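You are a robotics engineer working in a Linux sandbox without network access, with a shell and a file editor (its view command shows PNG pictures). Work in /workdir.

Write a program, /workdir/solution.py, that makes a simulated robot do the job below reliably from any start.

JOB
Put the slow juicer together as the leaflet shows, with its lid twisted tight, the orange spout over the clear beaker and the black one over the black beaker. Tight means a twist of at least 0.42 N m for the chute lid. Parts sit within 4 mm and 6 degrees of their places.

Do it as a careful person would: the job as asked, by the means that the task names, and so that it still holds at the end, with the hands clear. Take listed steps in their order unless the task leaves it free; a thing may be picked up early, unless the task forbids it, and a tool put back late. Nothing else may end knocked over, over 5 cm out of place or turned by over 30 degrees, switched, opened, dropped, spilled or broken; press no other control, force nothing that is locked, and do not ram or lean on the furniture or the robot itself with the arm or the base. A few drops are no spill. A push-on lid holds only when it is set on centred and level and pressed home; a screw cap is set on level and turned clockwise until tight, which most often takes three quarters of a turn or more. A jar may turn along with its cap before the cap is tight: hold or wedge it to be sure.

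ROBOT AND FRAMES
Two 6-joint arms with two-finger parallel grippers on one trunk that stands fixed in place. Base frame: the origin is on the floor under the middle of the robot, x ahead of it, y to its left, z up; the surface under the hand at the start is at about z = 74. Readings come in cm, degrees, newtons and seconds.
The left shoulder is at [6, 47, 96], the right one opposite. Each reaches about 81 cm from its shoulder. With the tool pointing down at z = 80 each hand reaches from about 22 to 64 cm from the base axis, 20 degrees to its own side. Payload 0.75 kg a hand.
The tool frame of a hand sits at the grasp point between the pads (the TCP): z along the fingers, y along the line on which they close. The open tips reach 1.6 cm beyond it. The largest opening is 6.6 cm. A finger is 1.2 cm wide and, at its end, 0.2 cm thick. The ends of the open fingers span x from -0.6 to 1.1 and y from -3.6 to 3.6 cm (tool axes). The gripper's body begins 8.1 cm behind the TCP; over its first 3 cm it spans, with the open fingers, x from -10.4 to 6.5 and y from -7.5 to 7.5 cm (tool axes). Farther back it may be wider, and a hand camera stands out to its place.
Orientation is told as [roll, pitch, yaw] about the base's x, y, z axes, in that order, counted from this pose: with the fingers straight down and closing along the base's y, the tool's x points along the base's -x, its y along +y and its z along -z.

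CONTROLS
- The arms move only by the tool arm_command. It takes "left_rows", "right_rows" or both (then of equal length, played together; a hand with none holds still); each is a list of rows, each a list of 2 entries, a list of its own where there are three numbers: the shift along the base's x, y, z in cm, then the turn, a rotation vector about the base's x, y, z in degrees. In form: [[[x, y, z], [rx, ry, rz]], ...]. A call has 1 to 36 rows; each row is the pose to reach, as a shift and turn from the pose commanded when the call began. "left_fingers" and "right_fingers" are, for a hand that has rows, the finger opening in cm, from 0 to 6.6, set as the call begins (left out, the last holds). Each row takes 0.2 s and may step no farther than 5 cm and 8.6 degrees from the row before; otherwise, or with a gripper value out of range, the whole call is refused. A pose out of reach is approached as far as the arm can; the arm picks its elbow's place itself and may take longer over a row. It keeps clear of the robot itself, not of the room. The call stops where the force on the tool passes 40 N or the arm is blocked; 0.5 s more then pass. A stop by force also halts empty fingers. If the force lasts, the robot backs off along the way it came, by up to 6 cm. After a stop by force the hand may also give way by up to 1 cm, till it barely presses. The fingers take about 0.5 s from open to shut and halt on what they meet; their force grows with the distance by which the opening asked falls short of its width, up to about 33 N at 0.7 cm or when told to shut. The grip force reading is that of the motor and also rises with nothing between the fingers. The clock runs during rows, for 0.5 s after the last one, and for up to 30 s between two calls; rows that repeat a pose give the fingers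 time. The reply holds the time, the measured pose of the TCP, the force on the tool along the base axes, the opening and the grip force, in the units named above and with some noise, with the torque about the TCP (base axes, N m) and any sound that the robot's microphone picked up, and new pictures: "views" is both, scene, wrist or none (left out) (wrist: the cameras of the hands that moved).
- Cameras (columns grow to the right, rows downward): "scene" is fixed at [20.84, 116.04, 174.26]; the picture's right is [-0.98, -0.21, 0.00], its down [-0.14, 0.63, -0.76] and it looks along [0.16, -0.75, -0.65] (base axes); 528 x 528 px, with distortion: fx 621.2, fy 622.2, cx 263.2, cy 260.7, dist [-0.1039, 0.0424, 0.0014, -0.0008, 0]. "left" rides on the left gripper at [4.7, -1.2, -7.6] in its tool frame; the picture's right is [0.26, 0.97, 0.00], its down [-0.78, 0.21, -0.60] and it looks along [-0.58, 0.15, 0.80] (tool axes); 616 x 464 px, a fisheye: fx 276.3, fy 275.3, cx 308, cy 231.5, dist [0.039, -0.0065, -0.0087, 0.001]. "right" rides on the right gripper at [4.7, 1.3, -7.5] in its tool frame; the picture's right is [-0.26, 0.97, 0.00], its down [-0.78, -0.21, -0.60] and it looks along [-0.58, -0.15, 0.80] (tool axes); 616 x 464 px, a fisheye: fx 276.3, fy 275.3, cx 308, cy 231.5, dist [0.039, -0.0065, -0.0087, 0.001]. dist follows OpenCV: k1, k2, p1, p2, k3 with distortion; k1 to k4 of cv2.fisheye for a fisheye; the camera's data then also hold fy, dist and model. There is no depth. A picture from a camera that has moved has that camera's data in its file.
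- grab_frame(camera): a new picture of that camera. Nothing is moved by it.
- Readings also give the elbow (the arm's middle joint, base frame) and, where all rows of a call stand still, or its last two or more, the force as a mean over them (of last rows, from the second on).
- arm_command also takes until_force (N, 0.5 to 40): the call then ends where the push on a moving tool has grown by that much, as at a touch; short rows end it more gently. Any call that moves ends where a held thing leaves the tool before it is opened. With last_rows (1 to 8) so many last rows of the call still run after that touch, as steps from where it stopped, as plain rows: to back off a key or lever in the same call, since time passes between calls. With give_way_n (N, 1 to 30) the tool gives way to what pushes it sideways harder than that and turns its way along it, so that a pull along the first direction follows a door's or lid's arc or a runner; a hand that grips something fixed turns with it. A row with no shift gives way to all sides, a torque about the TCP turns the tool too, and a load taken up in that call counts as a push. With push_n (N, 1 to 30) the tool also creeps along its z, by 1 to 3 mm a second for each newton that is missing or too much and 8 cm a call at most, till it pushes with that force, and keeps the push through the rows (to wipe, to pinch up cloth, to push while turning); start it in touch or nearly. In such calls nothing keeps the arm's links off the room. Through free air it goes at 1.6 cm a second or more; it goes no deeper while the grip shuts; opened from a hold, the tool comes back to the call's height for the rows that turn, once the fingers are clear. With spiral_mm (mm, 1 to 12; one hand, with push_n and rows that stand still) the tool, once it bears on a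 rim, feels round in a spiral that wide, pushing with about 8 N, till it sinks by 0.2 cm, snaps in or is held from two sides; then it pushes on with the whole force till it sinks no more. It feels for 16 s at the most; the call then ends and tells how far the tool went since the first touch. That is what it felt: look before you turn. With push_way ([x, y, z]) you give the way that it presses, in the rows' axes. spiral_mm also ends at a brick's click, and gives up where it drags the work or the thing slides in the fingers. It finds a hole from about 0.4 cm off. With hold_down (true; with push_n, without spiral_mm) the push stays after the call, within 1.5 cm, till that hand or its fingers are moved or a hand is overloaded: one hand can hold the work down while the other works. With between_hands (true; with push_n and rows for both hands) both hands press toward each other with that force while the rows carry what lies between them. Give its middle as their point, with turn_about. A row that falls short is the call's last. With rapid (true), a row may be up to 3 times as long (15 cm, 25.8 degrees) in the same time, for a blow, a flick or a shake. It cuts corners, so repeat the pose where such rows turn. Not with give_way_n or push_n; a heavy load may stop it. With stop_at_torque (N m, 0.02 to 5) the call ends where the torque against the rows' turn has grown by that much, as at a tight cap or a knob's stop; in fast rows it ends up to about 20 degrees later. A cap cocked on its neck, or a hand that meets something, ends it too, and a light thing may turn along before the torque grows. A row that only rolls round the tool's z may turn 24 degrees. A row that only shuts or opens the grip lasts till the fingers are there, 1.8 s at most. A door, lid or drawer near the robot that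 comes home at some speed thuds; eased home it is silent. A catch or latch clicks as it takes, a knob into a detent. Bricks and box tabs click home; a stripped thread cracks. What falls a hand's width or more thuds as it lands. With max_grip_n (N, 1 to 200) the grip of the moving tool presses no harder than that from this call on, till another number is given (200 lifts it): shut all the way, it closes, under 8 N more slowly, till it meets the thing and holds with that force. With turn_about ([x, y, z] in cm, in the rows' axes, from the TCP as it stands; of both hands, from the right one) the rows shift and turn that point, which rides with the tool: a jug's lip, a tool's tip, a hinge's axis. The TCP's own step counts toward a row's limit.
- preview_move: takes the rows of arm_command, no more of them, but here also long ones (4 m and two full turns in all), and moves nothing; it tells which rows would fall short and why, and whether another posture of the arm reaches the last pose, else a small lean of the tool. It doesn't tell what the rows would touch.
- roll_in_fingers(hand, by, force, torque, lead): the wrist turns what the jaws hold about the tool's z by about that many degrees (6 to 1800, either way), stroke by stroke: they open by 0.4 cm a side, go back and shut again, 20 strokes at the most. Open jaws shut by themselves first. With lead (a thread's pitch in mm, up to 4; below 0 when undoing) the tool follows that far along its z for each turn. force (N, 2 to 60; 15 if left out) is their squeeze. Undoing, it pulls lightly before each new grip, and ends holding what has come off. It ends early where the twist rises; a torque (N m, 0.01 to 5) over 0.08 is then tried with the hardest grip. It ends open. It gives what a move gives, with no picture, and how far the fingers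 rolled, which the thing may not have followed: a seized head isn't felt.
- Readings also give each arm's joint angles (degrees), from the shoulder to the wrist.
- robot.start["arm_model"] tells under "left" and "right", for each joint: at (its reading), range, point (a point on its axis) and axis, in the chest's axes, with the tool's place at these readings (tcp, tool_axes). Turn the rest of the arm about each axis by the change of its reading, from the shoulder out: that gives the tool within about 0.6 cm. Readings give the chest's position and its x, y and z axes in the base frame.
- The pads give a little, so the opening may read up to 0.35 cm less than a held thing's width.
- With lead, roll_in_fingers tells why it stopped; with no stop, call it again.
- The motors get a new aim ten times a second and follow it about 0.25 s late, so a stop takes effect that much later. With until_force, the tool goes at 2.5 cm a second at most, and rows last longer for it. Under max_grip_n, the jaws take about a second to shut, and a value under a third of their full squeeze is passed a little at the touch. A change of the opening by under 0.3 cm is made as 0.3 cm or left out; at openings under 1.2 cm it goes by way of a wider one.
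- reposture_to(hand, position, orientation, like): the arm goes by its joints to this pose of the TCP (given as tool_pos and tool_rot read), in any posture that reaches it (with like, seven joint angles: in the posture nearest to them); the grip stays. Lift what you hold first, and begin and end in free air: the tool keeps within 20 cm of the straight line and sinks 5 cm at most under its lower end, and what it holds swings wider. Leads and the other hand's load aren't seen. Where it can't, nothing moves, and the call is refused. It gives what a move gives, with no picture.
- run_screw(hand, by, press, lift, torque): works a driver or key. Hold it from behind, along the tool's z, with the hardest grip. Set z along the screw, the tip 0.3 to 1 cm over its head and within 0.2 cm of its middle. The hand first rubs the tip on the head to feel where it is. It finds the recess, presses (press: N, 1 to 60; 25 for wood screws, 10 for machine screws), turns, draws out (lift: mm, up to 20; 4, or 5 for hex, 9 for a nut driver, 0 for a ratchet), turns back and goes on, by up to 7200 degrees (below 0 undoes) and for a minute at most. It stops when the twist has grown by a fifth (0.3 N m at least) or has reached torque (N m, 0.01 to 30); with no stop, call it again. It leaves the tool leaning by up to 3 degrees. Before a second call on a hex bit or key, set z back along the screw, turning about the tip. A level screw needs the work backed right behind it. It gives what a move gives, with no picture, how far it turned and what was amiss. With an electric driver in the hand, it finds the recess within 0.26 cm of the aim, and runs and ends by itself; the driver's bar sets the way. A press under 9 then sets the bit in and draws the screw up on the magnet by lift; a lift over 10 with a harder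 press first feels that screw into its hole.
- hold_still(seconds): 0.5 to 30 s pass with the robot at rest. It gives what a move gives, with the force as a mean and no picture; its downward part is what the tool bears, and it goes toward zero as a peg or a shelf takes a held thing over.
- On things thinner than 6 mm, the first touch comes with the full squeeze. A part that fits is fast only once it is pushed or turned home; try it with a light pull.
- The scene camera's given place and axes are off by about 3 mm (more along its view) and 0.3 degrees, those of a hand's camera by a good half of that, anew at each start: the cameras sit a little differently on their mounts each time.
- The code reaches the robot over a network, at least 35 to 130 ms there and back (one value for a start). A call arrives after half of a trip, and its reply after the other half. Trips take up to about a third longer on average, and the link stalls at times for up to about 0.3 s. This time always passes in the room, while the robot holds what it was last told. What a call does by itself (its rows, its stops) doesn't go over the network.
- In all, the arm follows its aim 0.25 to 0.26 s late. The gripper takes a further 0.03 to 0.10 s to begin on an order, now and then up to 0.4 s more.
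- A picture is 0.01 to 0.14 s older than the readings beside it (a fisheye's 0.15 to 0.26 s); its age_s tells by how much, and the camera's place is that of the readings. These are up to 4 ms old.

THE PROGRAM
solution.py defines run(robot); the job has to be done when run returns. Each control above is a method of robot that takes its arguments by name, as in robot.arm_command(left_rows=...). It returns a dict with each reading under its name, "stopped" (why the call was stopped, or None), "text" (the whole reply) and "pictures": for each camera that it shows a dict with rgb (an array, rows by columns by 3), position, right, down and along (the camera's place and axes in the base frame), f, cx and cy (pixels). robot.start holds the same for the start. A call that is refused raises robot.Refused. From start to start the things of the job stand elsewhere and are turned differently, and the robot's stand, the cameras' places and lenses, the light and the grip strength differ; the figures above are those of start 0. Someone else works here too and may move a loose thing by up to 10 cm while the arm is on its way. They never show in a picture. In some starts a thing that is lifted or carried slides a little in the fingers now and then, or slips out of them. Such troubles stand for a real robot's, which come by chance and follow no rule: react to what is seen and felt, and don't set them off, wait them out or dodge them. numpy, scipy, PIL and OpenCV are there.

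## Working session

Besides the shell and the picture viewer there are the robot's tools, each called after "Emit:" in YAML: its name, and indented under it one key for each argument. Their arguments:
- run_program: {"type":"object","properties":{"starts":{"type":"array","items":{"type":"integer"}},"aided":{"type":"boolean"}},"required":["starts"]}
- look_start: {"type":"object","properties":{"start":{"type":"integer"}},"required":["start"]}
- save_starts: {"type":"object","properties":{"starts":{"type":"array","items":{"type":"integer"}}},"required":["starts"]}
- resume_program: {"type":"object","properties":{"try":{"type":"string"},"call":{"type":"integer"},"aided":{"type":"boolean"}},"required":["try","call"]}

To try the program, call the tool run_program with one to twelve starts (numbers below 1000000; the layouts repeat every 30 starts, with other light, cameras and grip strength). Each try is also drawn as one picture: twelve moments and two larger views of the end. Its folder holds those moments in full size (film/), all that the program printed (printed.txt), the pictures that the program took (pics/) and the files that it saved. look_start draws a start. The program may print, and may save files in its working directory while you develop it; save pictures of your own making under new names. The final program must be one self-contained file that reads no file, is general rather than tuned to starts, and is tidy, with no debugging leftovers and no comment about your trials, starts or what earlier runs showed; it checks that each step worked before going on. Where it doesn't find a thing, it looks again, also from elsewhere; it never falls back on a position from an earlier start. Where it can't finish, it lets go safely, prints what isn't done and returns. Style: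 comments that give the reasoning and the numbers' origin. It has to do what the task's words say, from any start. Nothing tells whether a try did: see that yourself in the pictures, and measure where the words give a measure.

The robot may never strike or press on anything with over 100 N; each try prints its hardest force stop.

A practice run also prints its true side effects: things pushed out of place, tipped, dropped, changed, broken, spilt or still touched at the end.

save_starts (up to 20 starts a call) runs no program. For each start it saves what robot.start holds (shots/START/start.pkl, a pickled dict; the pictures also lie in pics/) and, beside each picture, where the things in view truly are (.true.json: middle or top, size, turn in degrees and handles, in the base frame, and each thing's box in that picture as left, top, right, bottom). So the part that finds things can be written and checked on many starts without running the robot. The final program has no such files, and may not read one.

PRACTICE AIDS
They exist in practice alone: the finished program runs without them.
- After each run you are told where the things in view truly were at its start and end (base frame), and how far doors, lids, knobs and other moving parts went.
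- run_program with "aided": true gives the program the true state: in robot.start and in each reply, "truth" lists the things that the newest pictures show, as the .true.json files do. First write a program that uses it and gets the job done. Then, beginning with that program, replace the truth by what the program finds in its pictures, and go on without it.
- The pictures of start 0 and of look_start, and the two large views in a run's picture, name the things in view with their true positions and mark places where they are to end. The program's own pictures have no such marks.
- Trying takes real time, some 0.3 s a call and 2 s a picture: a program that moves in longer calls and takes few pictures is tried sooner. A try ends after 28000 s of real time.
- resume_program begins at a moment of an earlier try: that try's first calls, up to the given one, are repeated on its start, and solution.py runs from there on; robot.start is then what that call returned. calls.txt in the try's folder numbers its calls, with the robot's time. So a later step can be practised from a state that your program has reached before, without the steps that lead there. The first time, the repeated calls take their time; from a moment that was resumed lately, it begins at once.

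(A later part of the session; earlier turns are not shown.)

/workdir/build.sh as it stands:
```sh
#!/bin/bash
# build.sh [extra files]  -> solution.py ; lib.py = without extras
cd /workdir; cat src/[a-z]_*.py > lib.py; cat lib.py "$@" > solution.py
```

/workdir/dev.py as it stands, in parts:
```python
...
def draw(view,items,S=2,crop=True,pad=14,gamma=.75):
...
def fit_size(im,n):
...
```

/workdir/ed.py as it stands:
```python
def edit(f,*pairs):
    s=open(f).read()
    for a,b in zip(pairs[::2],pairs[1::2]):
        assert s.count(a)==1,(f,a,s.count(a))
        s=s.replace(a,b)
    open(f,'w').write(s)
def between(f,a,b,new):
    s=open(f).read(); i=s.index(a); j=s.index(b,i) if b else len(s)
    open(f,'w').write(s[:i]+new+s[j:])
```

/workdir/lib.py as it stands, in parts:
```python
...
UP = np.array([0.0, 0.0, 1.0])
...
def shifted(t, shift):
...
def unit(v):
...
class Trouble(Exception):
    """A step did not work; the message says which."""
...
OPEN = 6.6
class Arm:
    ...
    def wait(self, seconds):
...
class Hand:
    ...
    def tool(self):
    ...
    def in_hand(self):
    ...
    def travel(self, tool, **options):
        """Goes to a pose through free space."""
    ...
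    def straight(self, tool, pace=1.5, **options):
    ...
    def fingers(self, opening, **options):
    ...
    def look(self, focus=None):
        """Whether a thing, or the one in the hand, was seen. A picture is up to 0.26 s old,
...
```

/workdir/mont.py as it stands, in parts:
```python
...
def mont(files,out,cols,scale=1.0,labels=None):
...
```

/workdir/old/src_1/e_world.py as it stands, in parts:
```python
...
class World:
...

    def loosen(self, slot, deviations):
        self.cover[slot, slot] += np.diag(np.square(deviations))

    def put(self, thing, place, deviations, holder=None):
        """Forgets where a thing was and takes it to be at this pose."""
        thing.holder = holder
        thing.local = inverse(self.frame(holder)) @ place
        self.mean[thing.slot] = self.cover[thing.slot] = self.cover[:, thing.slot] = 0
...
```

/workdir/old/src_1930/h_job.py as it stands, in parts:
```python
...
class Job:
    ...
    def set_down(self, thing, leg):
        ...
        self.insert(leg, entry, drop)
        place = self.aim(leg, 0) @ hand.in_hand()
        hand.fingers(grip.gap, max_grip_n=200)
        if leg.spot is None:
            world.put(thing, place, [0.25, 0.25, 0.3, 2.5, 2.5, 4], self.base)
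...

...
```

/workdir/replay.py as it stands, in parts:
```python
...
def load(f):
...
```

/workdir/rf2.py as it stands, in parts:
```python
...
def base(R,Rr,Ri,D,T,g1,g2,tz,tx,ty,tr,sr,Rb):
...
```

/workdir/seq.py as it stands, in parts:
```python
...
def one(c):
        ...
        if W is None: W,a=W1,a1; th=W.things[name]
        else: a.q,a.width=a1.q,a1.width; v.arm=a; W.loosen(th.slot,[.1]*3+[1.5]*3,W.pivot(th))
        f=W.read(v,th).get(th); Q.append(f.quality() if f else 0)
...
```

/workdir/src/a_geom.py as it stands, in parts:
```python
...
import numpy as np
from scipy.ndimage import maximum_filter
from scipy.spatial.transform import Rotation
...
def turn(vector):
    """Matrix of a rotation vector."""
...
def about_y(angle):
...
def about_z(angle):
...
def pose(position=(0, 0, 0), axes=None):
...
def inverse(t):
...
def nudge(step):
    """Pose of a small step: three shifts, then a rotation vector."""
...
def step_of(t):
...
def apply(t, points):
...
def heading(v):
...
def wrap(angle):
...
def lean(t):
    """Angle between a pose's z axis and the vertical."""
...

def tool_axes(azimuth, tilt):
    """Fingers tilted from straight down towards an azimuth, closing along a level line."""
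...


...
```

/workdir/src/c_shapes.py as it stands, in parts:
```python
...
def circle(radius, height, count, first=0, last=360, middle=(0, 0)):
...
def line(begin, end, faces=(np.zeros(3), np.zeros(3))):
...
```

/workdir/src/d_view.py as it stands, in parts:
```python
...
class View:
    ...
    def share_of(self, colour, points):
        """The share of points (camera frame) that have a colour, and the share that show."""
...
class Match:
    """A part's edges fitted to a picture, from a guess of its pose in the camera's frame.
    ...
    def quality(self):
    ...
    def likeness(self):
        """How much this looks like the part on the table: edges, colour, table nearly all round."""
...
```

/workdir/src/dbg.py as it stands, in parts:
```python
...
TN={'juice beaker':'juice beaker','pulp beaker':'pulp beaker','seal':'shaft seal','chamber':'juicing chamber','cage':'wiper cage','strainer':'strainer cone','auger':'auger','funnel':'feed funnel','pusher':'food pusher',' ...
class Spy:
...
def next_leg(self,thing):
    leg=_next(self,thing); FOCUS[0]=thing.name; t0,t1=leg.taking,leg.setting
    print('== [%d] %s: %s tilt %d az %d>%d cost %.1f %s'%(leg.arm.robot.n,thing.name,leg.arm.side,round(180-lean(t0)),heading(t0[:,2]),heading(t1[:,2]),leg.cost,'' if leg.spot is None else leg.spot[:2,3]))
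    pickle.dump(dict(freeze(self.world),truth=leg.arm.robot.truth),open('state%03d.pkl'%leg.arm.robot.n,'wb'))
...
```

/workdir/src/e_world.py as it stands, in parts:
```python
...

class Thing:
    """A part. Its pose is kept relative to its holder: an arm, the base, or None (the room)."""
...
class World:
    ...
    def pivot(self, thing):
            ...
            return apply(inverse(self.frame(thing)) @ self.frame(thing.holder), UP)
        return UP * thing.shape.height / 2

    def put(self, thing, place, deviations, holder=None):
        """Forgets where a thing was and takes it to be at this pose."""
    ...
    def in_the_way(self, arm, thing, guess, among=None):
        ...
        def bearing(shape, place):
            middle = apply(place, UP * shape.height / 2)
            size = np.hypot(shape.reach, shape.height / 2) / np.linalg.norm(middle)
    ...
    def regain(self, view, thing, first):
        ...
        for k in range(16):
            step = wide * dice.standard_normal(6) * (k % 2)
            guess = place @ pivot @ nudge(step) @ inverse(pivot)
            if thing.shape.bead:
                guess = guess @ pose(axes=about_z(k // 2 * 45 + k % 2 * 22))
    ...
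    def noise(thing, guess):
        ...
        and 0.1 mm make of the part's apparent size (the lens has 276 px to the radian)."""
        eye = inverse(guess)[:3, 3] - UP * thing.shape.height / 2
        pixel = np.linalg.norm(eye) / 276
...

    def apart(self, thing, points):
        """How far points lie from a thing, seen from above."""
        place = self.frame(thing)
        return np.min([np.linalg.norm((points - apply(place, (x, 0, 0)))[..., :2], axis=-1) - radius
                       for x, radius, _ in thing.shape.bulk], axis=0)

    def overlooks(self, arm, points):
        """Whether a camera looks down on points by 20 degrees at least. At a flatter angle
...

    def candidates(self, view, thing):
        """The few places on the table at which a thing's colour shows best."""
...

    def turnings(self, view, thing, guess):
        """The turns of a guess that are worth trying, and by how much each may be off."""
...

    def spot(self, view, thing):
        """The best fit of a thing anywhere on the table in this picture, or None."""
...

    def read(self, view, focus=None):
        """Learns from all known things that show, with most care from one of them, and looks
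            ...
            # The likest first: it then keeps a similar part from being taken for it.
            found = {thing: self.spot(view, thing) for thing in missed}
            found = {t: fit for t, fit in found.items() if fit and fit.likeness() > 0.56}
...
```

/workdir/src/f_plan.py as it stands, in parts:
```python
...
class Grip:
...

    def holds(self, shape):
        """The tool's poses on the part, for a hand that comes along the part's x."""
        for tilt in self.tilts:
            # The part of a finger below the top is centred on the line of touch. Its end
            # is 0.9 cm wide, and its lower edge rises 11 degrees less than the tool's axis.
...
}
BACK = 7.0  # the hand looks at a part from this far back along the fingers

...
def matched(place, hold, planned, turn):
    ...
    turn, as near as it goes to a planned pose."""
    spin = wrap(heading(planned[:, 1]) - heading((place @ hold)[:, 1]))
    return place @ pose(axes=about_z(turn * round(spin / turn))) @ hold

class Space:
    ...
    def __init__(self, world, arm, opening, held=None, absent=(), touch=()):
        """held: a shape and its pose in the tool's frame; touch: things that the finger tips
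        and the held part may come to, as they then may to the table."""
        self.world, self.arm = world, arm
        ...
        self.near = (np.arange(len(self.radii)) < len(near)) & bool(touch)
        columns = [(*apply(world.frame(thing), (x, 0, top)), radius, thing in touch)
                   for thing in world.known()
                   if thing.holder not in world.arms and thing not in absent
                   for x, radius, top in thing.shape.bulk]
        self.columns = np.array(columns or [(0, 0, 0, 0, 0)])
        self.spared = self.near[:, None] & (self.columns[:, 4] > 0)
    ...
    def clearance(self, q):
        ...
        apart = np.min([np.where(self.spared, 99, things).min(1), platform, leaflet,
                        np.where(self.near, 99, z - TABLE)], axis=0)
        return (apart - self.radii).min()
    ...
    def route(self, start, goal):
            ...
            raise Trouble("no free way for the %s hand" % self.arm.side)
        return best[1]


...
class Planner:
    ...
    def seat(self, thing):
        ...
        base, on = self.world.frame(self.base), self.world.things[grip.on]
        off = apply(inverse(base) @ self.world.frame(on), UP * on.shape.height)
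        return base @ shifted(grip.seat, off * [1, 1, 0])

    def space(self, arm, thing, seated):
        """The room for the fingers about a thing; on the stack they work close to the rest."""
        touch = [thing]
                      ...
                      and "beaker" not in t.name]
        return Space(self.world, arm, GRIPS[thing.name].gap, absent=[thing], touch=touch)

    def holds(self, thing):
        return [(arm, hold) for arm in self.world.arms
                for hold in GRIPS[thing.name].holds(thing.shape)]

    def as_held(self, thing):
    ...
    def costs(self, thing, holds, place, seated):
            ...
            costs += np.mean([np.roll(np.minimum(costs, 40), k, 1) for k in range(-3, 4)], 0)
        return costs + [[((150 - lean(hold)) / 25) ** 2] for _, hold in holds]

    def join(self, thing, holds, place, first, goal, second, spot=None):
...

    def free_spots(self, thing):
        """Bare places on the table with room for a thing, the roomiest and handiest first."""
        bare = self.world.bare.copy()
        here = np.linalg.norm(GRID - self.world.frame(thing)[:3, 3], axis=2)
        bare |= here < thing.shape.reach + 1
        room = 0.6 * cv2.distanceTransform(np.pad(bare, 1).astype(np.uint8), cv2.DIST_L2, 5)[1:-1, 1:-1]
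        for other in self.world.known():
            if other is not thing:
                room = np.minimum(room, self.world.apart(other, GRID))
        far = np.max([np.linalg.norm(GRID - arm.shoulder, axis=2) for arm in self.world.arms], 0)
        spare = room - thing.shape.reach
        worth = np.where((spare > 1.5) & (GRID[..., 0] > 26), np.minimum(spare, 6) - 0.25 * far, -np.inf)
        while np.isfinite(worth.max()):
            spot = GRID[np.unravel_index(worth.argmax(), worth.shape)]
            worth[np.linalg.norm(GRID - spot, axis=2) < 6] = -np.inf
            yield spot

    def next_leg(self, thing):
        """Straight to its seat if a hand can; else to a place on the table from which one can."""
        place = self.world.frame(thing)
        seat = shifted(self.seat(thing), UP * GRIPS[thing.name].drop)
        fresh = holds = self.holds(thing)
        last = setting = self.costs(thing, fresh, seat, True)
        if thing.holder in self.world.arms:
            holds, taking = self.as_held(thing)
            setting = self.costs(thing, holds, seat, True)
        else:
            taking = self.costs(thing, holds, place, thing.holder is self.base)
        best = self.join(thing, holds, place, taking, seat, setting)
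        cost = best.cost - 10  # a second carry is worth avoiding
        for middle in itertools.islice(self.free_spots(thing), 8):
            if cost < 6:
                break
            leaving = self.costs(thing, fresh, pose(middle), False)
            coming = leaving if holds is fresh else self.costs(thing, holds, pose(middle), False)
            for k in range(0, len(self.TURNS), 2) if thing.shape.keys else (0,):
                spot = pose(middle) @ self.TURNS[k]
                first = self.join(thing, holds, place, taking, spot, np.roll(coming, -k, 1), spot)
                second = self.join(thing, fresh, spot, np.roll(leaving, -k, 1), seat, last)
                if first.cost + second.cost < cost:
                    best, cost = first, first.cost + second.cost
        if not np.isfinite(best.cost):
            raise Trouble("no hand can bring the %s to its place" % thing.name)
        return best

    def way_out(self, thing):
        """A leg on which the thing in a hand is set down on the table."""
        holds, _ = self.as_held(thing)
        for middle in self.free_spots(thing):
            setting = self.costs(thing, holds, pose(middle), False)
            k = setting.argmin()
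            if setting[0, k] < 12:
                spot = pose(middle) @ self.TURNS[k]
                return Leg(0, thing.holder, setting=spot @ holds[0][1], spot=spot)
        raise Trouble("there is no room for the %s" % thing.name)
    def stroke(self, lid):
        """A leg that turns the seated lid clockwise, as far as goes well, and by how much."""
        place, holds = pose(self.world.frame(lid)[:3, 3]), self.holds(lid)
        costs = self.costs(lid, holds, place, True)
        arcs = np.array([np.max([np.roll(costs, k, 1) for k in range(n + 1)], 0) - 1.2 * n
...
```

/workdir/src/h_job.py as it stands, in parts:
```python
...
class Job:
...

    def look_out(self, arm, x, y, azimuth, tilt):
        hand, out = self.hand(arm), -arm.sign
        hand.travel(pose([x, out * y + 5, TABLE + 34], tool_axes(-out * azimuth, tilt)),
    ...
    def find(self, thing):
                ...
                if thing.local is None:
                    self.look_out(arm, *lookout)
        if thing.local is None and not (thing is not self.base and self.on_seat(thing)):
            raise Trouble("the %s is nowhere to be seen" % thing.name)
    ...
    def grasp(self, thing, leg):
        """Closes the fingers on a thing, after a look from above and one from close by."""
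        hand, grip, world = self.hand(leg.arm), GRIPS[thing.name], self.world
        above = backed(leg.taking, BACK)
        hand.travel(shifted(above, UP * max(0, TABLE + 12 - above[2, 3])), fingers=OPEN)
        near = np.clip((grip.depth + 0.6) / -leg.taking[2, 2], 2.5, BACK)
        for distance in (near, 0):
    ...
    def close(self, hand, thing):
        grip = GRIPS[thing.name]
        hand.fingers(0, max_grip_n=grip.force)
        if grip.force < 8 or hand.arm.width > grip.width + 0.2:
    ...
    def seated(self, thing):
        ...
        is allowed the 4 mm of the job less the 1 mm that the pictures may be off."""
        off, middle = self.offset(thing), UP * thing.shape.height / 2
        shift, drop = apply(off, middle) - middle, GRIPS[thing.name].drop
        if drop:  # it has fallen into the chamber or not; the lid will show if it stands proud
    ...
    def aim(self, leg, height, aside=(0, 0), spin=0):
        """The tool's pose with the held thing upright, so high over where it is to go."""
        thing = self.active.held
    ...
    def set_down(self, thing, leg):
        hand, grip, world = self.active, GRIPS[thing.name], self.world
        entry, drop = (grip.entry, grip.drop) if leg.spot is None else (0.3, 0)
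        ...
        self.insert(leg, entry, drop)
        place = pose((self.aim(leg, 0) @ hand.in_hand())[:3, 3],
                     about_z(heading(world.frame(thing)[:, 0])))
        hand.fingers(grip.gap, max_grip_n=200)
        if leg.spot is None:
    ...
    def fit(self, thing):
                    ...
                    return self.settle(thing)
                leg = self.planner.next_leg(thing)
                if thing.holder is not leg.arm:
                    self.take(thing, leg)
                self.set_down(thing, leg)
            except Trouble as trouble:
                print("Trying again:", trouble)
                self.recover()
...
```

```bash
cd /workdir && cat > /tmp/p7.py <<'EOF'
from ed import *
edit('src/f_plan.py',
"""        if not np.isfinite(best.cost):
            raise Trouble("no hand can bring the %s to its place" % thing.name)
        return best
""","""        return best
""",
'''"""Straight to its seat if a hand can; else to a place on the table from which one can."""''',
'''"""Straight to its seat if a hand can; else to a place on the table from which one can.
        If there is none either, the leg costs infinity."""''')
edit('src/h_job.py',
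"""                leg = self.planner.next_leg(thing)
""","""                leg = self.planner.next_leg(thing)
                if not np.isfinite(leg.cost):
                    if thing.holder is None:  # something else may have been taken for it
                        self.world.forget(thing)
                    raise Trouble("no hand can bring the %s to its place" % thing.name)
""")
EOF
python /tmp/p7.py; cat > src/x_drop.py.txt <<'EOF'

def run(robot):
    out=sys.stdout; sys.stdout=open('log.txt','w',buffering=1); spy=Spy(robot); job=Job(spy); res=[]
    views = [job.look_out(arm, *lookout) for arm in job.hands for lookout in LOOKOUTS]
    job.world.place_leaflet(views); dice=np.random.default_rng(int(abs(robot.start['left_tool_pos'][0])*100))
    for name in GRIPS:
        th=job.things[name]
        try:
            for k in range(3):
                try:
                    if th.local is None: job.find(th)
                    leg=job.planner.next_leg(th); job.take(th,leg); break
                except Trouble as t: print('T',t); job.recover()
            hand=job.active; was=spy.truth[TN[name]]['centre']; home=hand.tool; h=dice.uniform(4,14)
            hand.straight(shifted(hand.tool,h*UP),pace=3)
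            way=unit((job.world.frame(job.base)[:3,3]-hand.tool[:3,3])*[1,1,0])
            hand.arm.follow(hand.line(shifted(hand.tool,5*way),1.5),fingers=min(hand.arm.width+0.8,6.6))
            job.world.forget(th); hand.arm.wait(2); hand.fingers(OPEN,max_grip_n=200)
            hand.travel(backed(shifted(home,8*UP),14)); hand.look(); t=spy.now.get(TN[name])
            res.append('%s h%.0f: %s'%(name,h+3,t and 'tilt %s z %s moved %.0f'%(t['tilt'],t['centre'][2],np.hypot(*np.subtract(t['centre'],was)[:2]))))
        except Exception: traceback.print_exc(file=sys.stdout)
    sys.stdout=out; print('; '.join(res))
EOF
./build.sh src/dbg.py src/x_drop.py.txt && python -c "import solution"
```

```text
(no output)
```

Emit:
run_program:
  starts: [34,36,38,42]
  aided: true

```text
start 34: the program ran to its end; ended at 329 s after 177 calls; force stops 3, the hardest at 50 N; side effects: none; picture: runs/018_start34/film.png
truly, at the start (base frame, cm): juice beaker middle [29.9, -33.1, 77.3], turned 31.0 degrees; pulp beaker middle [34.5, 27.2, 77.3], turned 129.0 degrees; shaft seal middle [55.1, 33.9, 74.5], turned -112.0 degrees; juicing chamber middle [46.2, 23.3, 77.7], turned 89.0 degrees; wiper cage middle [62.6, -30.4, 77.2], turned 90.0 degrees; strainer cone middle [31.5, -17.7, 77.4], turned 37.0 degrees; auger middle [39.0, -37.4, 77.8], turned 162.0 degrees; feed funnel middle [31.9, 6.9, 75.7], turned -91.0 degrees; food pusher middle [42.3, -52.1, 77.9], turned -29.0 degrees; chute lid middle [40.6, 42.9, 77.3], turned 113.0 degrees; slow juicer base middle [48.0, -7.0, 80.7], turned -90.0 degrees
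truly, at the end (base frame, cm): juice beaker middle [33.6, -24.1, 76.9], turned -53.0 degrees; pulp beaker middle [25.7, 27.4, 76.9], turned 95.0 degrees; shaft seal middle [54.8, 34.0, 74.5], turned -114.0 degrees; juicing chamber middle [46.8, 21.1, 77.7], turned 91.0 degrees; wiper cage middle [62.6, -30.4, 77.2], turned 90.0 degrees; strainer cone middle [38.3, -11.8, 78.0], turned -147.0 degrees; auger middle [33.9, -39.6, 77.8], turned 154.0 degrees; feed funnel middle [31.9, 6.9, 75.7], turned -91.0 degrees; food pusher middle [48.7, -46.7, 76.3], turned -50.0 degrees; chute lid middle [40.6, 42.9, 77.3], turned 113.0 degrees
pulp beaker h14: tilt 91 z 76.9 moved 9; juice beaker h12: tilt 90 z 76.9 moved 10; seal h12: tilt 0 z 74.5 moved 0; strainer h13: tilt 170 z 78.0 moved 9; auger h17: tilt 0 z 77.8 moved 6; funnel h10: tilt 0 z 75.7 moved 0; pusher h13: tilt 85 z 76.3 moved 8

start 36: the program ran to its end; ended at 333 s after 191 calls; force stops 0; side effects: slow pusher is still touched; picture: runs/018_start36/film.png
truly, at the start (base frame, cm): juice beaker middle [55.1, -20.4, 77.3], turned 88.0 degrees; pulp beaker middle [58.9, 49.1, 77.3], turned -146.0 degrees; shaft seal middle [46.3, 37.0, 74.5], turned -137.0 degrees; juicing chamber middle [61.7, 36.5, 77.7], turned -175.0 degrees; wiper cage middle [44.8, -36.9, 77.2], turned 78.0 degrees; strainer cone middle [65.8, -25.4, 77.4], turned 40.0 degrees; auger middle [32.8, -7.8, 77.8], turned 118.0 degrees; feed funnel middle [38.4, 5.5, 75.7], turned 4.0 degrees; food pusher middle [57.9, -10.8, 77.9], turned -39.0 degrees; chute lid middle [40.8, 52.8, 77.3], turned -156.0 degrees; slow juicer base middle [53.0, 8.0, 80.7], turned -90.0 degrees
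truly, at the end (base frame, cm): juice beaker middle [54.1, -27.6, 76.9], turned 27.0 degrees; pulp beaker middle [71.3, 47.3, 76.9], turned -98.0 degrees; shaft seal middle [46.3, 36.9, 74.5], turned -135.0 degrees; juicing chamber middle [61.3, 33.6, 77.7], turned 178.0 degrees; wiper cage middle [44.8, -36.9, 77.2], turned 78.0 degrees; strainer cone middle [86.8, -4.3, 77.4], turned -132.0 degrees; auger middle [32.8, -7.9, 77.8], turned 118.0 degrees; feed funnel middle [38.3, -1.9, 75.7], turned -2.0 degrees; food pusher middle [57.8, -11.0, 91.8], turned -39.0 degrees; chute lid middle [40.6, 52.8, 77.3], turned -156.0 degrees; slow juicer base middle [53.0, 8.0, 80.7], turned -90.0 degrees
pulp beaker h14: tilt 90 z 76.9 moved 13; juice beaker h8: tilt 90 z 76.9 moved 9; seal h11: tilt 0 z 74.5 moved 0; strainer h17: tilt 180 z 77.4 moved 30; auger h13: tilt 0 z 77.8 moved 0; lid h10: tilt 0 z 77.3 moved 0; funnel h17: tilt 180 z 75.7 moved 7

start 38: the program ran to its end; ended at 334 s after 193 calls; force stops 0; side effects: slow sieve was dropped, not set down; slow bowl was dropped, not set down; slow auger was dropped, not set down; picture: runs/018_start38/film.png
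truly, at the start (base frame, cm): juice beaker middle [53.3, -34.8, 77.3], turned -23.0 degrees; pulp beaker middle [51.2, 57.5, 77.3], turned -105.0 degrees; shaft seal middle [35.0, 46.8, 74.5], turned -69.0 degrees; juicing chamber middle [57.7, 35.5, 77.7], turned -139.0 degrees; wiper cage middle [62.8, -12.6, 77.2], turned -157.0 degrees; strainer cone middle [47.3, -19.7, 77.4], turned 21.0 degrees; auger middle [34.8, -10.1, 77.8], turned -125.0 degrees; feed funnel middle [33.2, 20.3, 75.7], turned 89.0 degrees; food pusher middle [29.1, -33.5, 77.9], turned -126.0 degrees; chute lid middle [34.8, 57.7, 77.3], turned 85.0 degrees; slow juicer base middle [48.0, 8.0, 80.7], turned -90.0 degrees
truly, at the end (base frame, cm): juice beaker middle [50.5, -41.9, 76.9], turned -22.0 degrees; pulp beaker middle [51.1, 57.5, 77.3], turned -105.0 degrees; shaft seal middle [34.6, 46.7, 74.5], turned -67.0 degrees; juicing chamber middle [57.8, 35.4, 77.7], turned -135.0 degrees; wiper cage middle [62.8, -12.3, 77.2], turned -156.0 degrees; strainer cone middle [42.2, -30.6, 77.4], turned -78.0 degrees; auger middle [34.7, -9.9, 77.8], turned -125.0 degrees; feed funnel middle [39.5, 23.4, 75.7], turned 98.0 degrees; food pusher middle [29.1, -33.6, 77.9], turned -126.0 degrees; chute lid middle [34.6, 57.6, 77.3], turned 86.0 degrees
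pulp beaker h8: tilt 0 z 77.3 moved 0; juice beaker h13: tilt 90 z 76.9 moved 8; seal h16: tilt 0 z 74.5 moved 0; chamber h13: tilt 0 z 77.7 moved 0; cage h16: tilt 0 z 77.2 moved 0; strainer h14: tilt 180 z 77.4 moved 12; auger h15: tilt 0 z 77.8 moved 0; lid h13: tilt 0 z 77.3 moved 0; funnel h16: tilt 0 z 75.7 moved 7; pusher h13: tilt 0 z 77.9 moved 0

start 42: the program ran to its end; ended at 299 s after 173 calls; force stops 0; side effects: none; picture: runs/018_start42/film.png
truly, at the start (base frame, cm): juice beaker middle [48.8, -26.2, 77.3], turned -83.0 degrees; pulp beaker middle [59.2, 30.3, 77.3], turned 102.0 degrees; shaft seal middle [39.0, 30.2, 74.5], turned 175.0 degrees; juicing chamber middle [49.5, 16.5, 77.7], turned 162.0 degrees; wiper cage middle [63.8, -16.1, 77.2], turned -61.0 degrees; strainer cone middle [53.7, -41.2, 77.4], turned 58.0 degrees; auger middle [29.2, -38.4, 77.8], turned -137.0 degrees; feed funnel middle [30.8, -11.2, 75.7], turned -174.0 degrees; food pusher middle [28.8, -27.6, 77.9], turned 172.0 degrees; chute lid middle [34.1, 41.2, 77.3], turned 24.0 degrees; slow juicer base middle [48.0, -7.0, 80.7], turned -90.0 degrees
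truly, at the end (base frame, cm): juice beaker middle [47.0, -26.0, 77.3], turned -83.0 degrees; pulp beaker middle [59.0, 30.4, 77.3], turned 101.0 degrees; shaft seal middle [38.6, 29.2, 74.5], turned 175.0 degrees; juicing chamber middle [43.3, 17.3, 77.7], turned 157.0 degrees; wiper cage middle [63.8, -16.1, 77.2], turned -61.0 degrees; strainer cone middle [53.7, -41.2, 77.4], turned 59.0 degrees; auger middle [28.8, -38.7, 77.8], turned -138.0 degrees; feed funnel middle [30.4, -3.9, 75.7], turned -174.0 degrees; food pusher middle [31.8, -30.5, 76.3], turned 177.0 degrees; chute lid middle [34.1, 41.2, 77.3], turned 24.0 degrees; slow juicer base middle [48.0, -7.0, 80.7], turned -90.0 degrees
pulp beaker h13: tilt 0 z 77.3 moved 0; juice beaker h9: tilt 0 z 77.3 moved 2; seal h10: tilt 0 z 74.5 moved 1; chamber h15: tilt 0 z 77.7 moved 6; strainer h12: tilt 0 z 77.4 moved 0; auger h8: tilt 0 z 77.8 moved 1; funnel h11: tilt 0 z 75.7 moved 7; pusher h17: tilt 85 z 76.3 moved 4
```

```bash
cd /workdir && mkdir -p old && cp -r src old/src_017 && mv src/x_drop.py.txt src/drop_exp.txt && grep -n "loosen\|\.put(\|FLAT\|\.bulk\|matched(" src/[a-z]_*.py | cut -c1-170; python - <<'EOF'
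import pickle,numpy as np
st=pickle.load(open('/workdir/shots/0/start.pkl','rb')); print(st['arm_model']['left']['range'])
EOF
```

```text
src/c_shapes.py:89:        self.bulk = bulk or [(0, self.reach, self.height)]
src/c_shapes.py:90:        self.round = not bead and not any(x for x, _, _ in self.bulk)
src/c_shapes.py:92:                               for x, r, top in self.bulk for z in (0, top)])
src/e_world.py:8:FLAT = np.array([0, 0, 0.03, 0.2, 0.2, 0])  # how truly a part stands on the table
src/e_world.py:41:            self.loosen(self.joints[arm], [1.2, 1.0, 1.2, 3.0, 2.5, 2.5])
src/e_world.py:42:            self.loosen(self.mounts[arm], [0.12, 0.12, 0.15, 0.2, 0.2, 0.2])
src/e_world.py:44:    def loosen(self, slot, deviations, pivot=(0, 0, 0)):
src/e_world.py:61:        self.loosen(thing.slot, deviations, self.pivot(thing))
src/e_world.py:66:        self.loosen(base.slot, [0.07, 0.07, 0, 0, 0, 0.2])
src/e_world.py:69:                self.loosen(thing.slot, [0.05, 0.05, 0.02, 0.2, 0.2, 1], self.pivot(thing))
src/e_world.py:98:        self.loosen(self.joints[arm], np.full(6, 0.02 + 0.03 * np.sqrt(travel)))
src/e_world.py:172:            wide = FLAT + [0.4, 0.4, 0, 0, 0, 6]
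src/e_world.py:186:            self.put(thing, guess, np.r_[0.7 * wide[:5], 1.5 * wide[5]], thing.holder)
src/e_world.py:218:                       for x, radius, _ in thing.shape.bulk], axis=0)
src/e_world.py:291:        self.put(thing, pose(foot, about_z(heading(place[:, 0]))), FLAT + [3, 3, 0, 0, 0, 5])
src/f_plan.py:73:def matched(place, hold, planned, turn):
src/f_plan.py:104:                   for x, radius, top in thing.shape.bulk]
src/g_hand.py:76:            self.world.loosen(self.held.slot, [0.1] * 3 + [1.5] * 3, self.world.pivot(self.held))
src/h_job.py:59:            self.world.put(thing, seat, SEATED, self.base)
src/h_job.py:73:                world.loosen(thing.slot, [0.25, 0.25, 0, 0, 0, 1.5])
src/h_job.py:77:            tool = matched(world.frame(thing), leg.hold, leg.taking, 360 if thing.shape.keys else 1)
src/h_job.py:99:        self.world.put(thing, self.world.frame(thing), [0.25, 0.25, 0.2, 3, 3, 4], leg.arm)
src/h_job.py:122:        tool = matched(goal, hold, leg.setting, GRIPS[thing.name].turn)
src/h_job.py:188:            world.put(thing, place, SEATED, self.base)
src/h_job.py:190:            world.put(thing, place, FLAT + [0.3, 0.3, 0, 0, 0, 4])
src/h_job.py:245:        self.world.put(thing, self.planner.seat(thing) @ place, [0.12, 0.12, 0.06, 0.4, 0.4, 2],
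src/h_job.py:294:            tool = matched(self.world.frame(lid), leg.hold, leg.taking, 1)
[[-175.0, 175.0], [-104.0, 70.0], [0.0, 0.0], [2.0, 178.0], [-175.0, 175.0], [-105.0, 126.0], [-175.0, 175.0]]
```

```bash
cd /workdir && cat > /tmp/p8.py <<'EOF'
from ed import *
edit('src/a_geom.py',
"""def tool_axes(azimuth, tilt):""",'''def doubt(deviations, place, pivot):
    """Covariance, in a pose's own frame, of shifts and turns along the room's axes; the turns
    are about a pivot in that frame."""
    root = np.kron(np.eye(2), place[:3, :3].T) * deviations
    root[:3] += np.radians(np.cross(pivot, root[3:].T)).T
    return root @ root.T


def tool_axes(azimuth, tilt):''')
edit('src/c_shapes.py',
"""                               for x, r, top in self.bulk for z in (0, top)])
""",'''                               for x, r, top in self.bulk for z in (0, top)])
        self.middle = UP * self.height / 2
        self.upended = pose(2 * self.middle, about_y(180))
        self.topples = (self.round or bead) and self.height > self.radius

    def lying(self, angle):
        """Its pose on its side, with its middle over the origin and as low as it gets."""
        r, z = self.walls[:, :4].reshape(-1, 2).T
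        tilts = np.arange(55, 126)
        rise = np.max(np.outer(r, np.sin(np.radians(tilts)))
                      + np.outer(self.height / 2 - z, np.cos(np.radians(tilts))), axis=0)
        axes = about_z(angle) @ about_y(tilts[rise.argmin()])
        return pose(UP * rise.min() - axes @ self.middle, axes)
''')
edit('src/e_world.py',
"""FLAT = np.array([0, 0, 0.03, 0.2, 0.2, 0])  # how truly a part stands on the table
""","""FLAT = np.array([0, 0, 0.03, 0.2, 0.2, 0])  # how truly a part stands on the table
ASLANT = np.array([0, 0, 0.2, 3, 3, 5])  # and how truly it lies there
""",
"""class Thing:""",'''def lies(place):
    return 30 < lean(place) < 150


def rest(place):
    return ASLANT if lies(place) else FLAT


class Thing:''',
"""    def loosen(self, slot, deviations, pivot=(0, 0, 0)):
        \"\"\"Adds doubt; that of a thing's turn is about a pivot in its own frame.\"\"\"
        root = np.diag(np.array(deviations, float))
        root[:3, 3:] = np.radians(np.cross(pivot, root[3:, 3:])).T
        self.cover[slot, slot] += root @ root.T
""","""    def loosen(self, slot, deviations):
        self.cover[slot, slot] += np.diag(deviations) ** 2

    def shake(self, thing, deviations):
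        \"\"\"Adds doubt to a thing's pose, along the room's axes.\"\"\"
        self.cover[thing.slot, thing.slot] += doubt(deviations, self.frame(thing), self.pivot(thing))
""",
"        return UP * thing.shape.height / 2\n\n    def put","        return thing.shape.middle\n\n    def put",
"        self.loosen(thing.slot, deviations, self.pivot(thing))\n","        self.shake(thing, deviations)\n",
"        self.loosen(base.slot, [0.07, 0.07, 0, 0, 0, 0.2])\n","        self.shake(base, [0.07, 0.07, 0, 0, 0, 0.2])\n",
"self.loosen(thing.slot, [0.05, 0.05, 0.02, 0.2, 0.2, 1], self.pivot(thing))","self.shake(thing, [0.05, 0.05, 0.02, 0.2, 0.2, 1])",
"middle = apply(place, UP * shape.height / 2)","middle = apply(place, shape.middle)",
"eye = inverse(guess)[:3, 3] - UP * thing.shape.height / 2","eye = inverse(guess)[:3, 3] - thing.shape.middle",
"""        if thing.holder is None:
            wide = FLAT + [0.4, 0.4, 0, 0, 0, 6]
        else:
            wide = np.array([0.4, 0.4, 0.7, 8, 8, 8])
        place, pivot = self.frame(thing), pose(self.pivot(thing))
""","""        place = self.frame(thing)
        pivot = pose(apply(place, self.pivot(thing)))
        wide = [0.4, 0.4, 0.7, 8, 8, 8] if thing.holder else rest(place) + [0.4, 0.4, 0, 0, 0, 6]
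""",
"""            step = wide * dice.standard_normal(6) * (k % 2)
            guess = place @ pivot @ nudge(step) @ inverse(pivot)
""","""            guess = pivot @ nudge(dice.normal(0, wide) * (k % 2)) @ inverse(pivot) @ place
""",
"self.put(thing, guess, np.r_[0.7 * wide[:5], 1.5 * wide[5]], thing.holder)","self.put(thing, guess, np.multiply(wide, [0.7] * 5 + [1.5]), thing.holder)",
"found = {thing: self.spot(view, thing) for thing in missed}","found = {thing: self.spot(view, thing, thing is focus) for thing in missed}")
between('src/e_world.py','    def apart(self, thing, points):','    def overlooks(','''    def columns(self, thing):
        """Upright cylinders (x, y, top, radius) that enclose a thing."""
        place, shape = self.frame(thing), thing.shape
        if lean(place) > 30:
            radius = np.hypot(shape.reach, shape.height / 2)
            return [(*apply(place, shape.middle) + UP * shape.reach, radius)]
        return [(*apply(place, (x, 0, top)), radius) for x, radius, top in shape.bulk]

    def apart(self, thing, points):
        """How far points lie from a thing, seen from above."""
        return np.min([np.linalg.norm(points[..., :2] - (x, y), axis=-1) - radius
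                       for x, y, _, radius in self.columns(thing)], axis=0)

''')
between('src/e_world.py','    def candidates(self, view, thing):','    def turnings(','''    def candidates(self, view, thing, stance, count):
        """The few places on the table at which a thing's colour shows best."""
        back = inverse(self.camera(view.arm))
        colour, points = thing.shape.mark[0], apply(stance, thing.shape.mark[1])
        wide = np.hypot(*apply(stance, thing.shape.skin)[:, :2].T).max()
        around = circle((wide if lies(stance) else thing.shape.radius) + 1.3,
                        points[:, 2].mean(), 16)
        near = view.share_of(colour, apply(back, GRID[:, :, None] + points[::6]))[0] > 0.3
        inside, shown = view.share_of(colour, apply(back, GRID[near][:, None] + points))
        outside = view.share_of(colour, apply(back, GRID[near][:, None] + around))[0]
        worth = np.zeros(near.shape)
        worth[near] = (inside - 0.8 * outside) * (shown > 0.6)
        worth = cv2.GaussianBlur(worth, (0, 0), 0.7) * self.overlooks(view.arm, GRID)
        for other in self.sure():
            if other is not thing and other.holder not in self.arms:
                worth[self.apart(other, GRID) < thing.shape.radius / 2] = 0
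        peaks = (worth == maximum_filter(worth, 7)) & (worth > 0.25)
        return [back @ pose(place) @ stance
                for place in GRID[peaks][np.argsort(-worth[peaks])[:count]]]

''')
between('src/e_world.py','    def spot(self, view, thing):','    def read(self, view','''    def spot(self, view, thing, fallen):
        """The best fit of a thing anywhere on the table in this picture, or None."""
        def fitted(guess, spin):
            # The colour places it to a cm across the view; the camera's pose may be degrees
            # off, which also makes the range doubtful by some per cent.
            eye, place = inverse(guess)[:3, 3], self.camera(view.arm) @ guess
            spread = doubt([0.7, 0.7, 0.7, 3, 3, 12 * lies(place)], place, shape.middle)
            spread[:3, :3] += np.outer(eye, eye) * 0.05**2
            spread[5, 5] += spin**2
            others = self.in_the_way(view.arm, thing, guess, self.sure())
            return Match(view, shape, guess, spread, others)

        shape, fits = thing.shape, []
        guesses = self.candidates(view, thing, np.eye(4), 5)
        if fallen and shape.topples:
            for stance in [shape.upended, *map(shape.lying, range(0, 360, 30))]:
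                guesses += self.candidates(view, thing, stance, 2)
        for guess in guesses:
            for _ in range(2):
                turns, spin = self.turnings(view, thing, guess)
                fit = max((fitted(guess @ pose(axes=about_z(angle)), spin) for angle in turns),
                          key=lambda match: match.close)
                guess = fit.pose
            fits.append(fit)
        return max(fits, key=Match.likeness, default=None)

    def adopt(self, view, thing, fit):
        """Takes a thing to rest on the table where it was spotted, unless another one fits
        there better; one that fits worse was taken for it. Tells whether it did."""
        camera, shape = self.camera(view.arm), thing.shape
        place = camera @ fit.pose
        axes, height = place[:3, :3], apply(shape.lying(0), shape.middle)[2]
        if not lies(place):
            axes = about_z(heading(place[:, 0])) @ turn([180 * (lean(place) > 90), 0, 0])
            height = shape.height / 2
        ray = apply(place, shape.middle) - camera[:3, 3]
        middle = camera[:3, 3] + ray * (TABLE + height - camera[2, 3]) / ray[2]
        rivals = [other for other in self.known() if other is not thing and other.holder is None
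                  and self.apart(other, middle) < shape.radius / 2]
        if any(other.trust > fit.quality() - 0.05 for other in [thing, *rivals]):
            return False
        for other in rivals:
            self.forget(other)
        self.put(thing, pose(middle - axes @ shape.middle, axes), rest(place) + [3, 3, 0, 0, 0, 5])
        fit.guess, fit.change = self.expect(view.arm, thing)
        fit.pull = fit.weight @ step_of(inverse(fit.guess) @ fit.pose)
        self.learn(thing, fit)
        thing.trust = fit.quality()
        return True

''')
edit('src/g_hand.py',"self.world.loosen(self.held.slot, [0.1] * 3 + [1.5] * 3, self.world.pivot(self.held))","self.world.shake(self.held, [0.1, 0.1, 0.1, 1.5, 1.5, 1.5])")
EOF
python /tmp/p8.py && sed -n '/^class Planner/,$p' src/f_plan.py | head -5
```

```text
class Planner:
    """Chooses arm, tilt and directions. The hand keeps its tilt from taking a part to setting
    it down, so that the part stays upright; a round part may arrive turned any way."""

    TURNS = [pose(axes=about_z(angle)) for angle in range(0, 360, 10)]
```

```bash
cd /workdir && cat > /tmp/p9.py <<'EOF'
from ed import *
edit('src/f_plan.py',
'''    def holds(self, shape):
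        """The tool's poses on the part, for a hand that comes along the part's x."""
        for tilt in self.tilts:
''','''    def holds(self, shape, lying):
        """The tool's poses on the part, for a hand that comes along the part's x. A lying
        part is best taken from its side, where the fingers can come so near to that."""
        for tilt in self.tilts + (66, 73) * (lying and not self.wall):
''',
"""    def holds(self, shape):
        for roll""","""    def holds(self, shape, lying):
        for roll""",
"""BACK = 7.0""",'''# The strainer is heavy at its top, and tends to land on that if it falls. It is then pinched
# between the hole in its floor and its outside.
UPENDED = {"strainer": Grip((0, 0, 0), 0.7, 1.7, 3.0, (30, 38, 45, 51), entry=0, wall=2.6)}
BACK = 7.0''',
"    spin = wrap(heading(planned[:, 1]) - heading((place @ hold)[:, 1]))\n",
"    spin = wrap(heading((inverse(place) @ planned)[:, 1]) - heading(hold[:, 1]))\n",
"and the held part may come to, as they then may to the table.","and the held part may come to; they may then also come close to the table.",
"""        columns = [(*apply(world.frame(thing), (x, 0, top)), radius, thing in touch)
                   for thing in world.known()
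                   if thing.holder not in world.arms and thing not in absent
                   for x, radius, top in thing.shape.bulk]
""","""        columns = [(*column, thing in touch) for thing in world.known()
                   if thing.holder not in world.arms and thing not in absent
                   for column in world.columns(thing)]
""",
"np.where(self.near, 99, z - TABLE)]","np.where(self.near, 15, 1) * (z - TABLE)]",
'''    """Chooses arm, tilt and directions. The hand keeps its tilt from taking a part to setting
    it down, so that the part stays upright; a round part may arrive turned any way."""''',
'''    """Chooses the arm, the hold and the directions from which the hand comes to take a part
    and to set it down; a round part may arrive turned any way."""''',
"""    def space(self, arm, thing, seated):
""",'''    def grip(self, thing):
        """The grip for a thing as it now stands, or as it is held."""
        way = self.world.frame(thing.holder)[:3, 2] if thing.holder in self.world.arms else -UP
        upended = way @ self.world.frame(thing)[:3, 2] > 0.3
        return UPENDED[thing.name] if upended and thing.name in UPENDED else GRIPS[thing.name]

    def space(self, arm, thing, seated):
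''',
"return Space(self.world, arm, GRIPS[thing.name].gap, absent=[thing], touch=touch)","return Space(self.world, arm, self.grip(thing).gap, absent=[thing], touch=touch)",
"""    def holds(self, thing):
        return [(arm, hold) for arm in self.world.arms
                for hold in GRIPS[thing.name].holds(thing.shape)]
""","""    def holds(self, thing, grip):
        end = np.eye(4) if grip is GRIPS[thing.name] else thing.shape.upended
        return [(arm, end @ hold) for arm in self.world.arms
                for hold in grip.holds(thing.shape, lies(self.world.frame(thing)))]
""",
"        return costs + [[((150 - lean(hold)) / 25) ** 2] for _, hold in holds]\n",
"""        # From a tilt of 30 degrees both the part and its place show best.
        return costs + [[((60 - abs(lean(hold) - 90)) / 25) ** 2] for _, hold in holds]
""",
"        place, holds = pose(self.world.frame(lid)[:3, 3]), self.holds(lid)\n","        place, holds = pose(self.world.frame(lid)[:3, 3]), self.holds(lid, GRIPS[lid.name])\n")
between('src/f_plan.py','    def free_spots(self, thing):','    def way_out(self','''    def free_spots(self, thing):
        """Bare places on the table with room for a thing, the roomiest and handiest first."""
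        bare = self.world.bare | (self.world.apart(thing, GRID) < 1)
        room = 0.6 * distance_transform_edt(np.pad(bare, 1))[1:-1, 1:-1]
        for other in self.world.known():
            if other is not thing:
                room = np.minimum(room, self.world.apart(other, GRID))
        far = np.max([np.linalg.norm(GRID - arm.shoulder, axis=2) for arm in self.world.arms], 0)
        spare = room - thing.shape.reach
        worth = np.minimum(spare, 6) - 0.25 * far
        worth[(spare < 1.5) | (GRID[..., 0] < 26)] = -np.inf
        while np.isfinite(worth.max()):
            spot = GRID[np.unravel_index(worth.argmax(), worth.shape)]
            worth[np.linalg.norm(GRID - spot, axis=2) < 6] = -np.inf
            yield pose(spot)

    def stopovers(self, thing, holds, fresh):
        """Poses on the table, each with the costs there of the first holds and of fresh ones.
        A thing that stands on its head is laid on its side."""
        for spot in itertools.islice(self.free_spots(thing), 8):
            if self.grip(thing) is not GRIPS[thing.name]:
                for angle in range(0, 360, 45):
                    lying = spot @ thing.shape.lying(angle)
                    yield lying, *(self.costs(thing, h, lying, False) for h in (holds, fresh))
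                continue
            coming, leaving = (self.costs(thing, h, spot, False) for h in (holds, fresh))
            for k in range(0, len(self.TURNS), 2) if thing.shape.keys else (0,):
                yield spot @ self.TURNS[k], np.roll(coming, -k, 1), np.roll(leaving, -k, 1)

    def next_leg(self, thing):
        """Straight to its seat if a hand can; else to a place on the table from which one can.
        If there is none either, the leg costs infinity."""
        place = self.world.frame(thing)
        seat = shifted(self.seat(thing), UP * GRIPS[thing.name].drop)
        if thing.holder in self.world.arms:
            holds, taking = self.as_held(thing)
        else:
            holds = self.holds(thing, self.grip(thing))
            taking = self.costs(thing, holds, place, thing.holder is self.base)
        best = self.join(thing, holds, place, taking, seat, self.costs(thing, holds, seat, True))
        cost = best.cost - 10  # a second carry is worth avoiding
        if cost < 6:
            return best
        fresh = self.holds(thing, GRIPS[thing.name])
        last = self.costs(thing, fresh, seat, True)
        for count, (spot, coming, leaving) in enumerate(self.stopovers(thing, holds, fresh)):
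            first = self.join(thing, holds, place, taking, spot, coming, spot)
            second = self.join(thing, fresh, spot, leaving, seat, last)
            if first.cost + second.cost < cost:
                best, cost = first, first.cost + second.cost
            if cost < 6:
                break
        return best

''')
edit('src/f_plan.py',"for count, (spot, coming, leaving) in enumerate(self.stopovers(thing, holds, fresh)):","for spot, coming, leaving in self.stopovers(thing, holds, fresh):",
"""        for middle in self.free_spots(thing):
            setting = self.costs(thing, holds, pose(middle), False)
            k = setting.argmin()
            if setting[0, k] < 12:
                spot = pose(middle) @ self.TURNS[k]
                return""","""        for spot in self.free_spots(thing):
            setting = self.costs(thing, holds, spot, False)
            if setting.min() < 12:
                spot = spot @ self.TURNS[setting.argmin()]
                return""",
"off = apply(inverse(base) @ self.world.frame(on), UP * on.shape.height)","off = apply(inverse(base) @ self.world.frame(on), 2 * on.shape.middle)")
edit('src/a_geom.py',"from scipy.ndimage import maximum_filter","from scipy.ndimage import distance_transform_edt, maximum_filter")
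edit('src/h_job.py',
"""    def look_out(self, arm, x, y, azimuth, tilt):
""","""    def look_out(self, arm, x, y, azimuth, tilt, sought=None):
""",
"""        hand.look()
        return hand.view""","""        hand.look(sought)
        return hand.view""",
"self.look_out(arm, *lookout)\n        if thing.local","self.look_out(arm, *lookout, thing)\n        if thing.local",
"hand, grip, world = self.hand(leg.arm), GRIPS[thing.name], self.world","hand, grip, world = self.hand(leg.arm), self.planner.grip(thing), self.world",
"np.clip((grip.depth + 0.6) / -leg.taking[2, 2], 2.5, BACK)","np.clip((grip.depth + 0.6) / abs(leg.hold[2, 2]), 2.5, BACK)",
"world.loosen(thing.slot, [0.25, 0.25, 0, 0, 0, 1.5])","world.shake(thing, [0.25, 0.25, 0, 0, 0, 1.5])",
"""        grip = GRIPS[thing.name]
        hand.fingers(0""","""        grip = self.planner.grip(thing)
        hand.fingers(0""",
"hand, grip, world = self.active, GRIPS[thing.name], self.world","hand, grip, world = self.active, self.planner.grip(thing), self.world",
"""        place = pose((self.aim(leg, 0) @ hand.in_hand())[:3, 3],
                     about_z(heading(world.frame(thing)[:, 0])))
""","""        place = self.aim(leg, 0) @ hand.in_hand()
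        place = place @ pose(axes=about_z(heading((inverse(place) @ world.frame(thing))[:, 0])))
""",
"world.put(thing, place, FLAT + [0.3, 0.3, 0, 0, 0, 4])","world.put(thing, place, rest(place) + [0.3, 0.3, 0, 0, 0, 4])",
"""        off, middle = self.offset(thing), UP * thing.shape.height / 2
        shift, drop""","""        off, middle = self.offset(thing), thing.shape.middle
        shift, drop""",
"""        off, middle = self.offset(thing), UP * thing.shape.height / 2
        place = pose([*apply(off, middle)[:2], -sunk]""","""        off = self.offset(thing)
        place = pose([*apply(off, thing.shape.middle)[:2], -sunk]""",
'''"""The tool's pose with the held thing upright, so high over where it is to go."""''','''"""The tool's pose with the held thing so high over where it is to go."""''')
edit('src/dbg.py',"round(180-lean(t0)),heading(t0[:,2]),heading(t1[:,2]),leg.cost,'' if leg.spot is None else leg.spot[:2,3]))","round(180-lean(leg.hold)),heading(t0[:,2]),heading(t1[:,2]),leg.cost,'' if leg.spot is None else leg.spot[:2,3]))")
edit('seq.py',"W.loosen(th.slot,[.1]*3+[1.5]*3,W.pivot(th))","W.shake(th,[.1]*3+[1.5]*3)")
EOF
python /tmp/p9.py && ./build.sh src/dbg.py && export OMP_NUM_THREADS=1 OPENBLAS_NUM_THREADS=1 && python seq.py all 017 | cut -c1-150 && (python surv.py 009 > /tmp/s1.txt & python surv.py 012 > /tmp/s2.txt; wait); cat /tmp/s1.txt /tmp/s2.txt
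```

```text
pulp beaker  n12 mean [-0.04  0.01  0.04] sd [0.05 0.06 0.04] q [0.82 0.86 0.91] 
juice beaker n13 mean [-0.03  0.01  0.04] sd [0.07 0.06 0.04] q [0.69 0.77 0.85] 
seal         n11 mean [ 0.08  0.00 -0.12] sd [0.08 0.03 0.06] q [0.83 0.90 0.94] 017-58:119 t30(0.23,-0.01)
chamber      n12 mean [ 0.01 -0.01 -0.06] sd [0.09 0.08 0.13] q [0.74 0.79 0.90] 017-64:157 t50(-0.19,0.16)
cage         n11 mean [ 0.01  0.02 -0.07] sd [0.07 0.07 0.07] q [0.65 0.71 0.76] 
strainer     n11 mean [-0.06  0.02 -0.05] sd [0.08 0.05 0.05] q [0.79 0.84 0.90] 017-61:247 t53(-0.23,-0.08)
auger        n11 mean [-0.00 -0.04 -0.06] sd [0.10 0.10 0.04] q [0.73 0.78 0.85] 017-50:278 t19(-0.20,-0.10)
lid          n11 mean [ 0.03  0.01 -0.03] sd [0.06 0.07 0.05] q [0.73 0.79 0.89] 
funnel       n11 mean [-0.09  0.02  0.01] sd [0.06 0.04 0.05] q [0.87 0.93 0.96] 
pusher       n11 mean [-0.09 -0.01 -0.10] sd [0.08 0.07 0.06] q [0.63 0.70 0.77] 017-65:403 t51(-0.24,0.04)
start30 mean 0.30 15s  base yaw 0 juice beaker trust 0.78 chamber yaw 0 auger trust 0.77
start31 mean 0.43 15s  base yaw -0 chamber yaw -1
start32 mean 0.99 18s  base yaw 0 juice beaker trust 0.78 chamber yaw 0
start33 mean 0.79 15s  base yaw 0 chamber yaw -0
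start34 mean 0.20 17s  base yaw 0 chamber yaw -0 auger trust 0.80
start35 mean 0.46 15s  base yaw -0 chamber yaw -1
start36 mean 0.41 14s  base yaw 0 chamber yaw -0
start37 mean 0.44 15s  base yaw 0 juice beaker trust 0.76 chamber yaw 1 auger trust 0.76
start38 mean 0.34 13s  base yaw 0 chamber yaw 0
start39 mean 0.83 13s  base yaw 0 chamber yaw 0
start41 mean 1.24 20s  base yaw -0 juice beaker trust 0.75 chamber yaw -1
start42 mean 0.56 13s  base yaw -0 chamber yaw -0
start43 mean 0.42 16s  base yaw -0 chamber yaw 0 auger trust 0.80
start44 mean 0.48 15s  base yaw 1 chamber yaw 1
```

```bash
cd /workdir && cat > ly.py <<'EOF'
from replay import *
from multiprocessing import Pool
cv2.setNumThreads(1)
def one(f):
    L,W,a,v=load(f); out=[]; done=False
    for name,th in W.things.items():
        t=L['truth'].get(TN[name])
        if t and t['tilt']>30 and t['centre'][2]<80 and 30<t['box'][0] and t['box'][2]<590 if t and 'box' in t else False:
            if not done: W.read(v); done=True
            W.forget(th); t0=time.time(); m=W.spot(v,th,True); dt=time.time()-t0
            if m is None: out.append((f,name,0,'none',None)); continue
            P=W.camera(a)@m.pose; e=apply(P,th.shape.middle)-t['centre']
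            out.append((f,name,m.likeness(),'q%.2f sh%.2f err %.1f lean %.0f/%d d%.0f %.1fs'%(m.quality(),m.shown,np.linalg.norm(e),lean(P),t['tilt'],np.linalg.norm(m.pose[:3,3]),dt),fit_size(draw(v,[m],S=3,pad=20),150) if np.linalg.norm(e)<6 else None))
    return out
if __name__=='__main__':
    fs=sum((sorted(glob.glob('runs/%s*/look*.pkl'%r)) for r in sys.argv[1:]),[])
    L=pickle.load(open(fs[5],'rb')); print(list(L['truth'].values())[0])
    with Pool(2) as p: R=sum(p.map(one,fs[::2]),[])
    for r in R: print(r[0][14:16],r[0][-7:-4],r[1],'%.2f'%r[2],r[3])
    R=[r for r in R if r[4]][:40]; mont([r[4] for r in R],'v/a.png',8,1,labels=['%s %.2f'%(r[0][-7:-4],r[2]) for r in R])
EOF
export OMP_NUM_THREADS=1 OPENBLAS_NUM_THREADS=1; rm -f v/a.png; timeout 550 python ly.py 018 | head -100
```

```text
{'name': 'juice beaker', 'centre': [29.9, -33.1, 77.3], 'size': [5.9, 5.9, 6.6], 'yaw': 31.0, 'tilt': 0, 'foot_top_z': [74.0, 80.6]}Traceback (most recent call last):
  File "/workdir/ly.py", line 20, in <module>
    R=[r for r in R if r[4]][:40]; mont([r[4] for r in R],'v/a.png',8,1,labels=['%s %.2f'%(r[0][-7:-4],r[2]) for r in R])
                                   ~~~~^^^^^^^^^^^^^^^^^^^^^^^^^^^^^^^^^^^^^^^^^^^^^^^^^^^^^^^^^^^^^^^^^^^^^^^^^^^^^^^^^^
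  File "/workdir/mont.py", line 6, in mont
    w=max(i.width for i in ims);h=max(i.height for i in ims)
ValueError: max() iterable argument is empty
```

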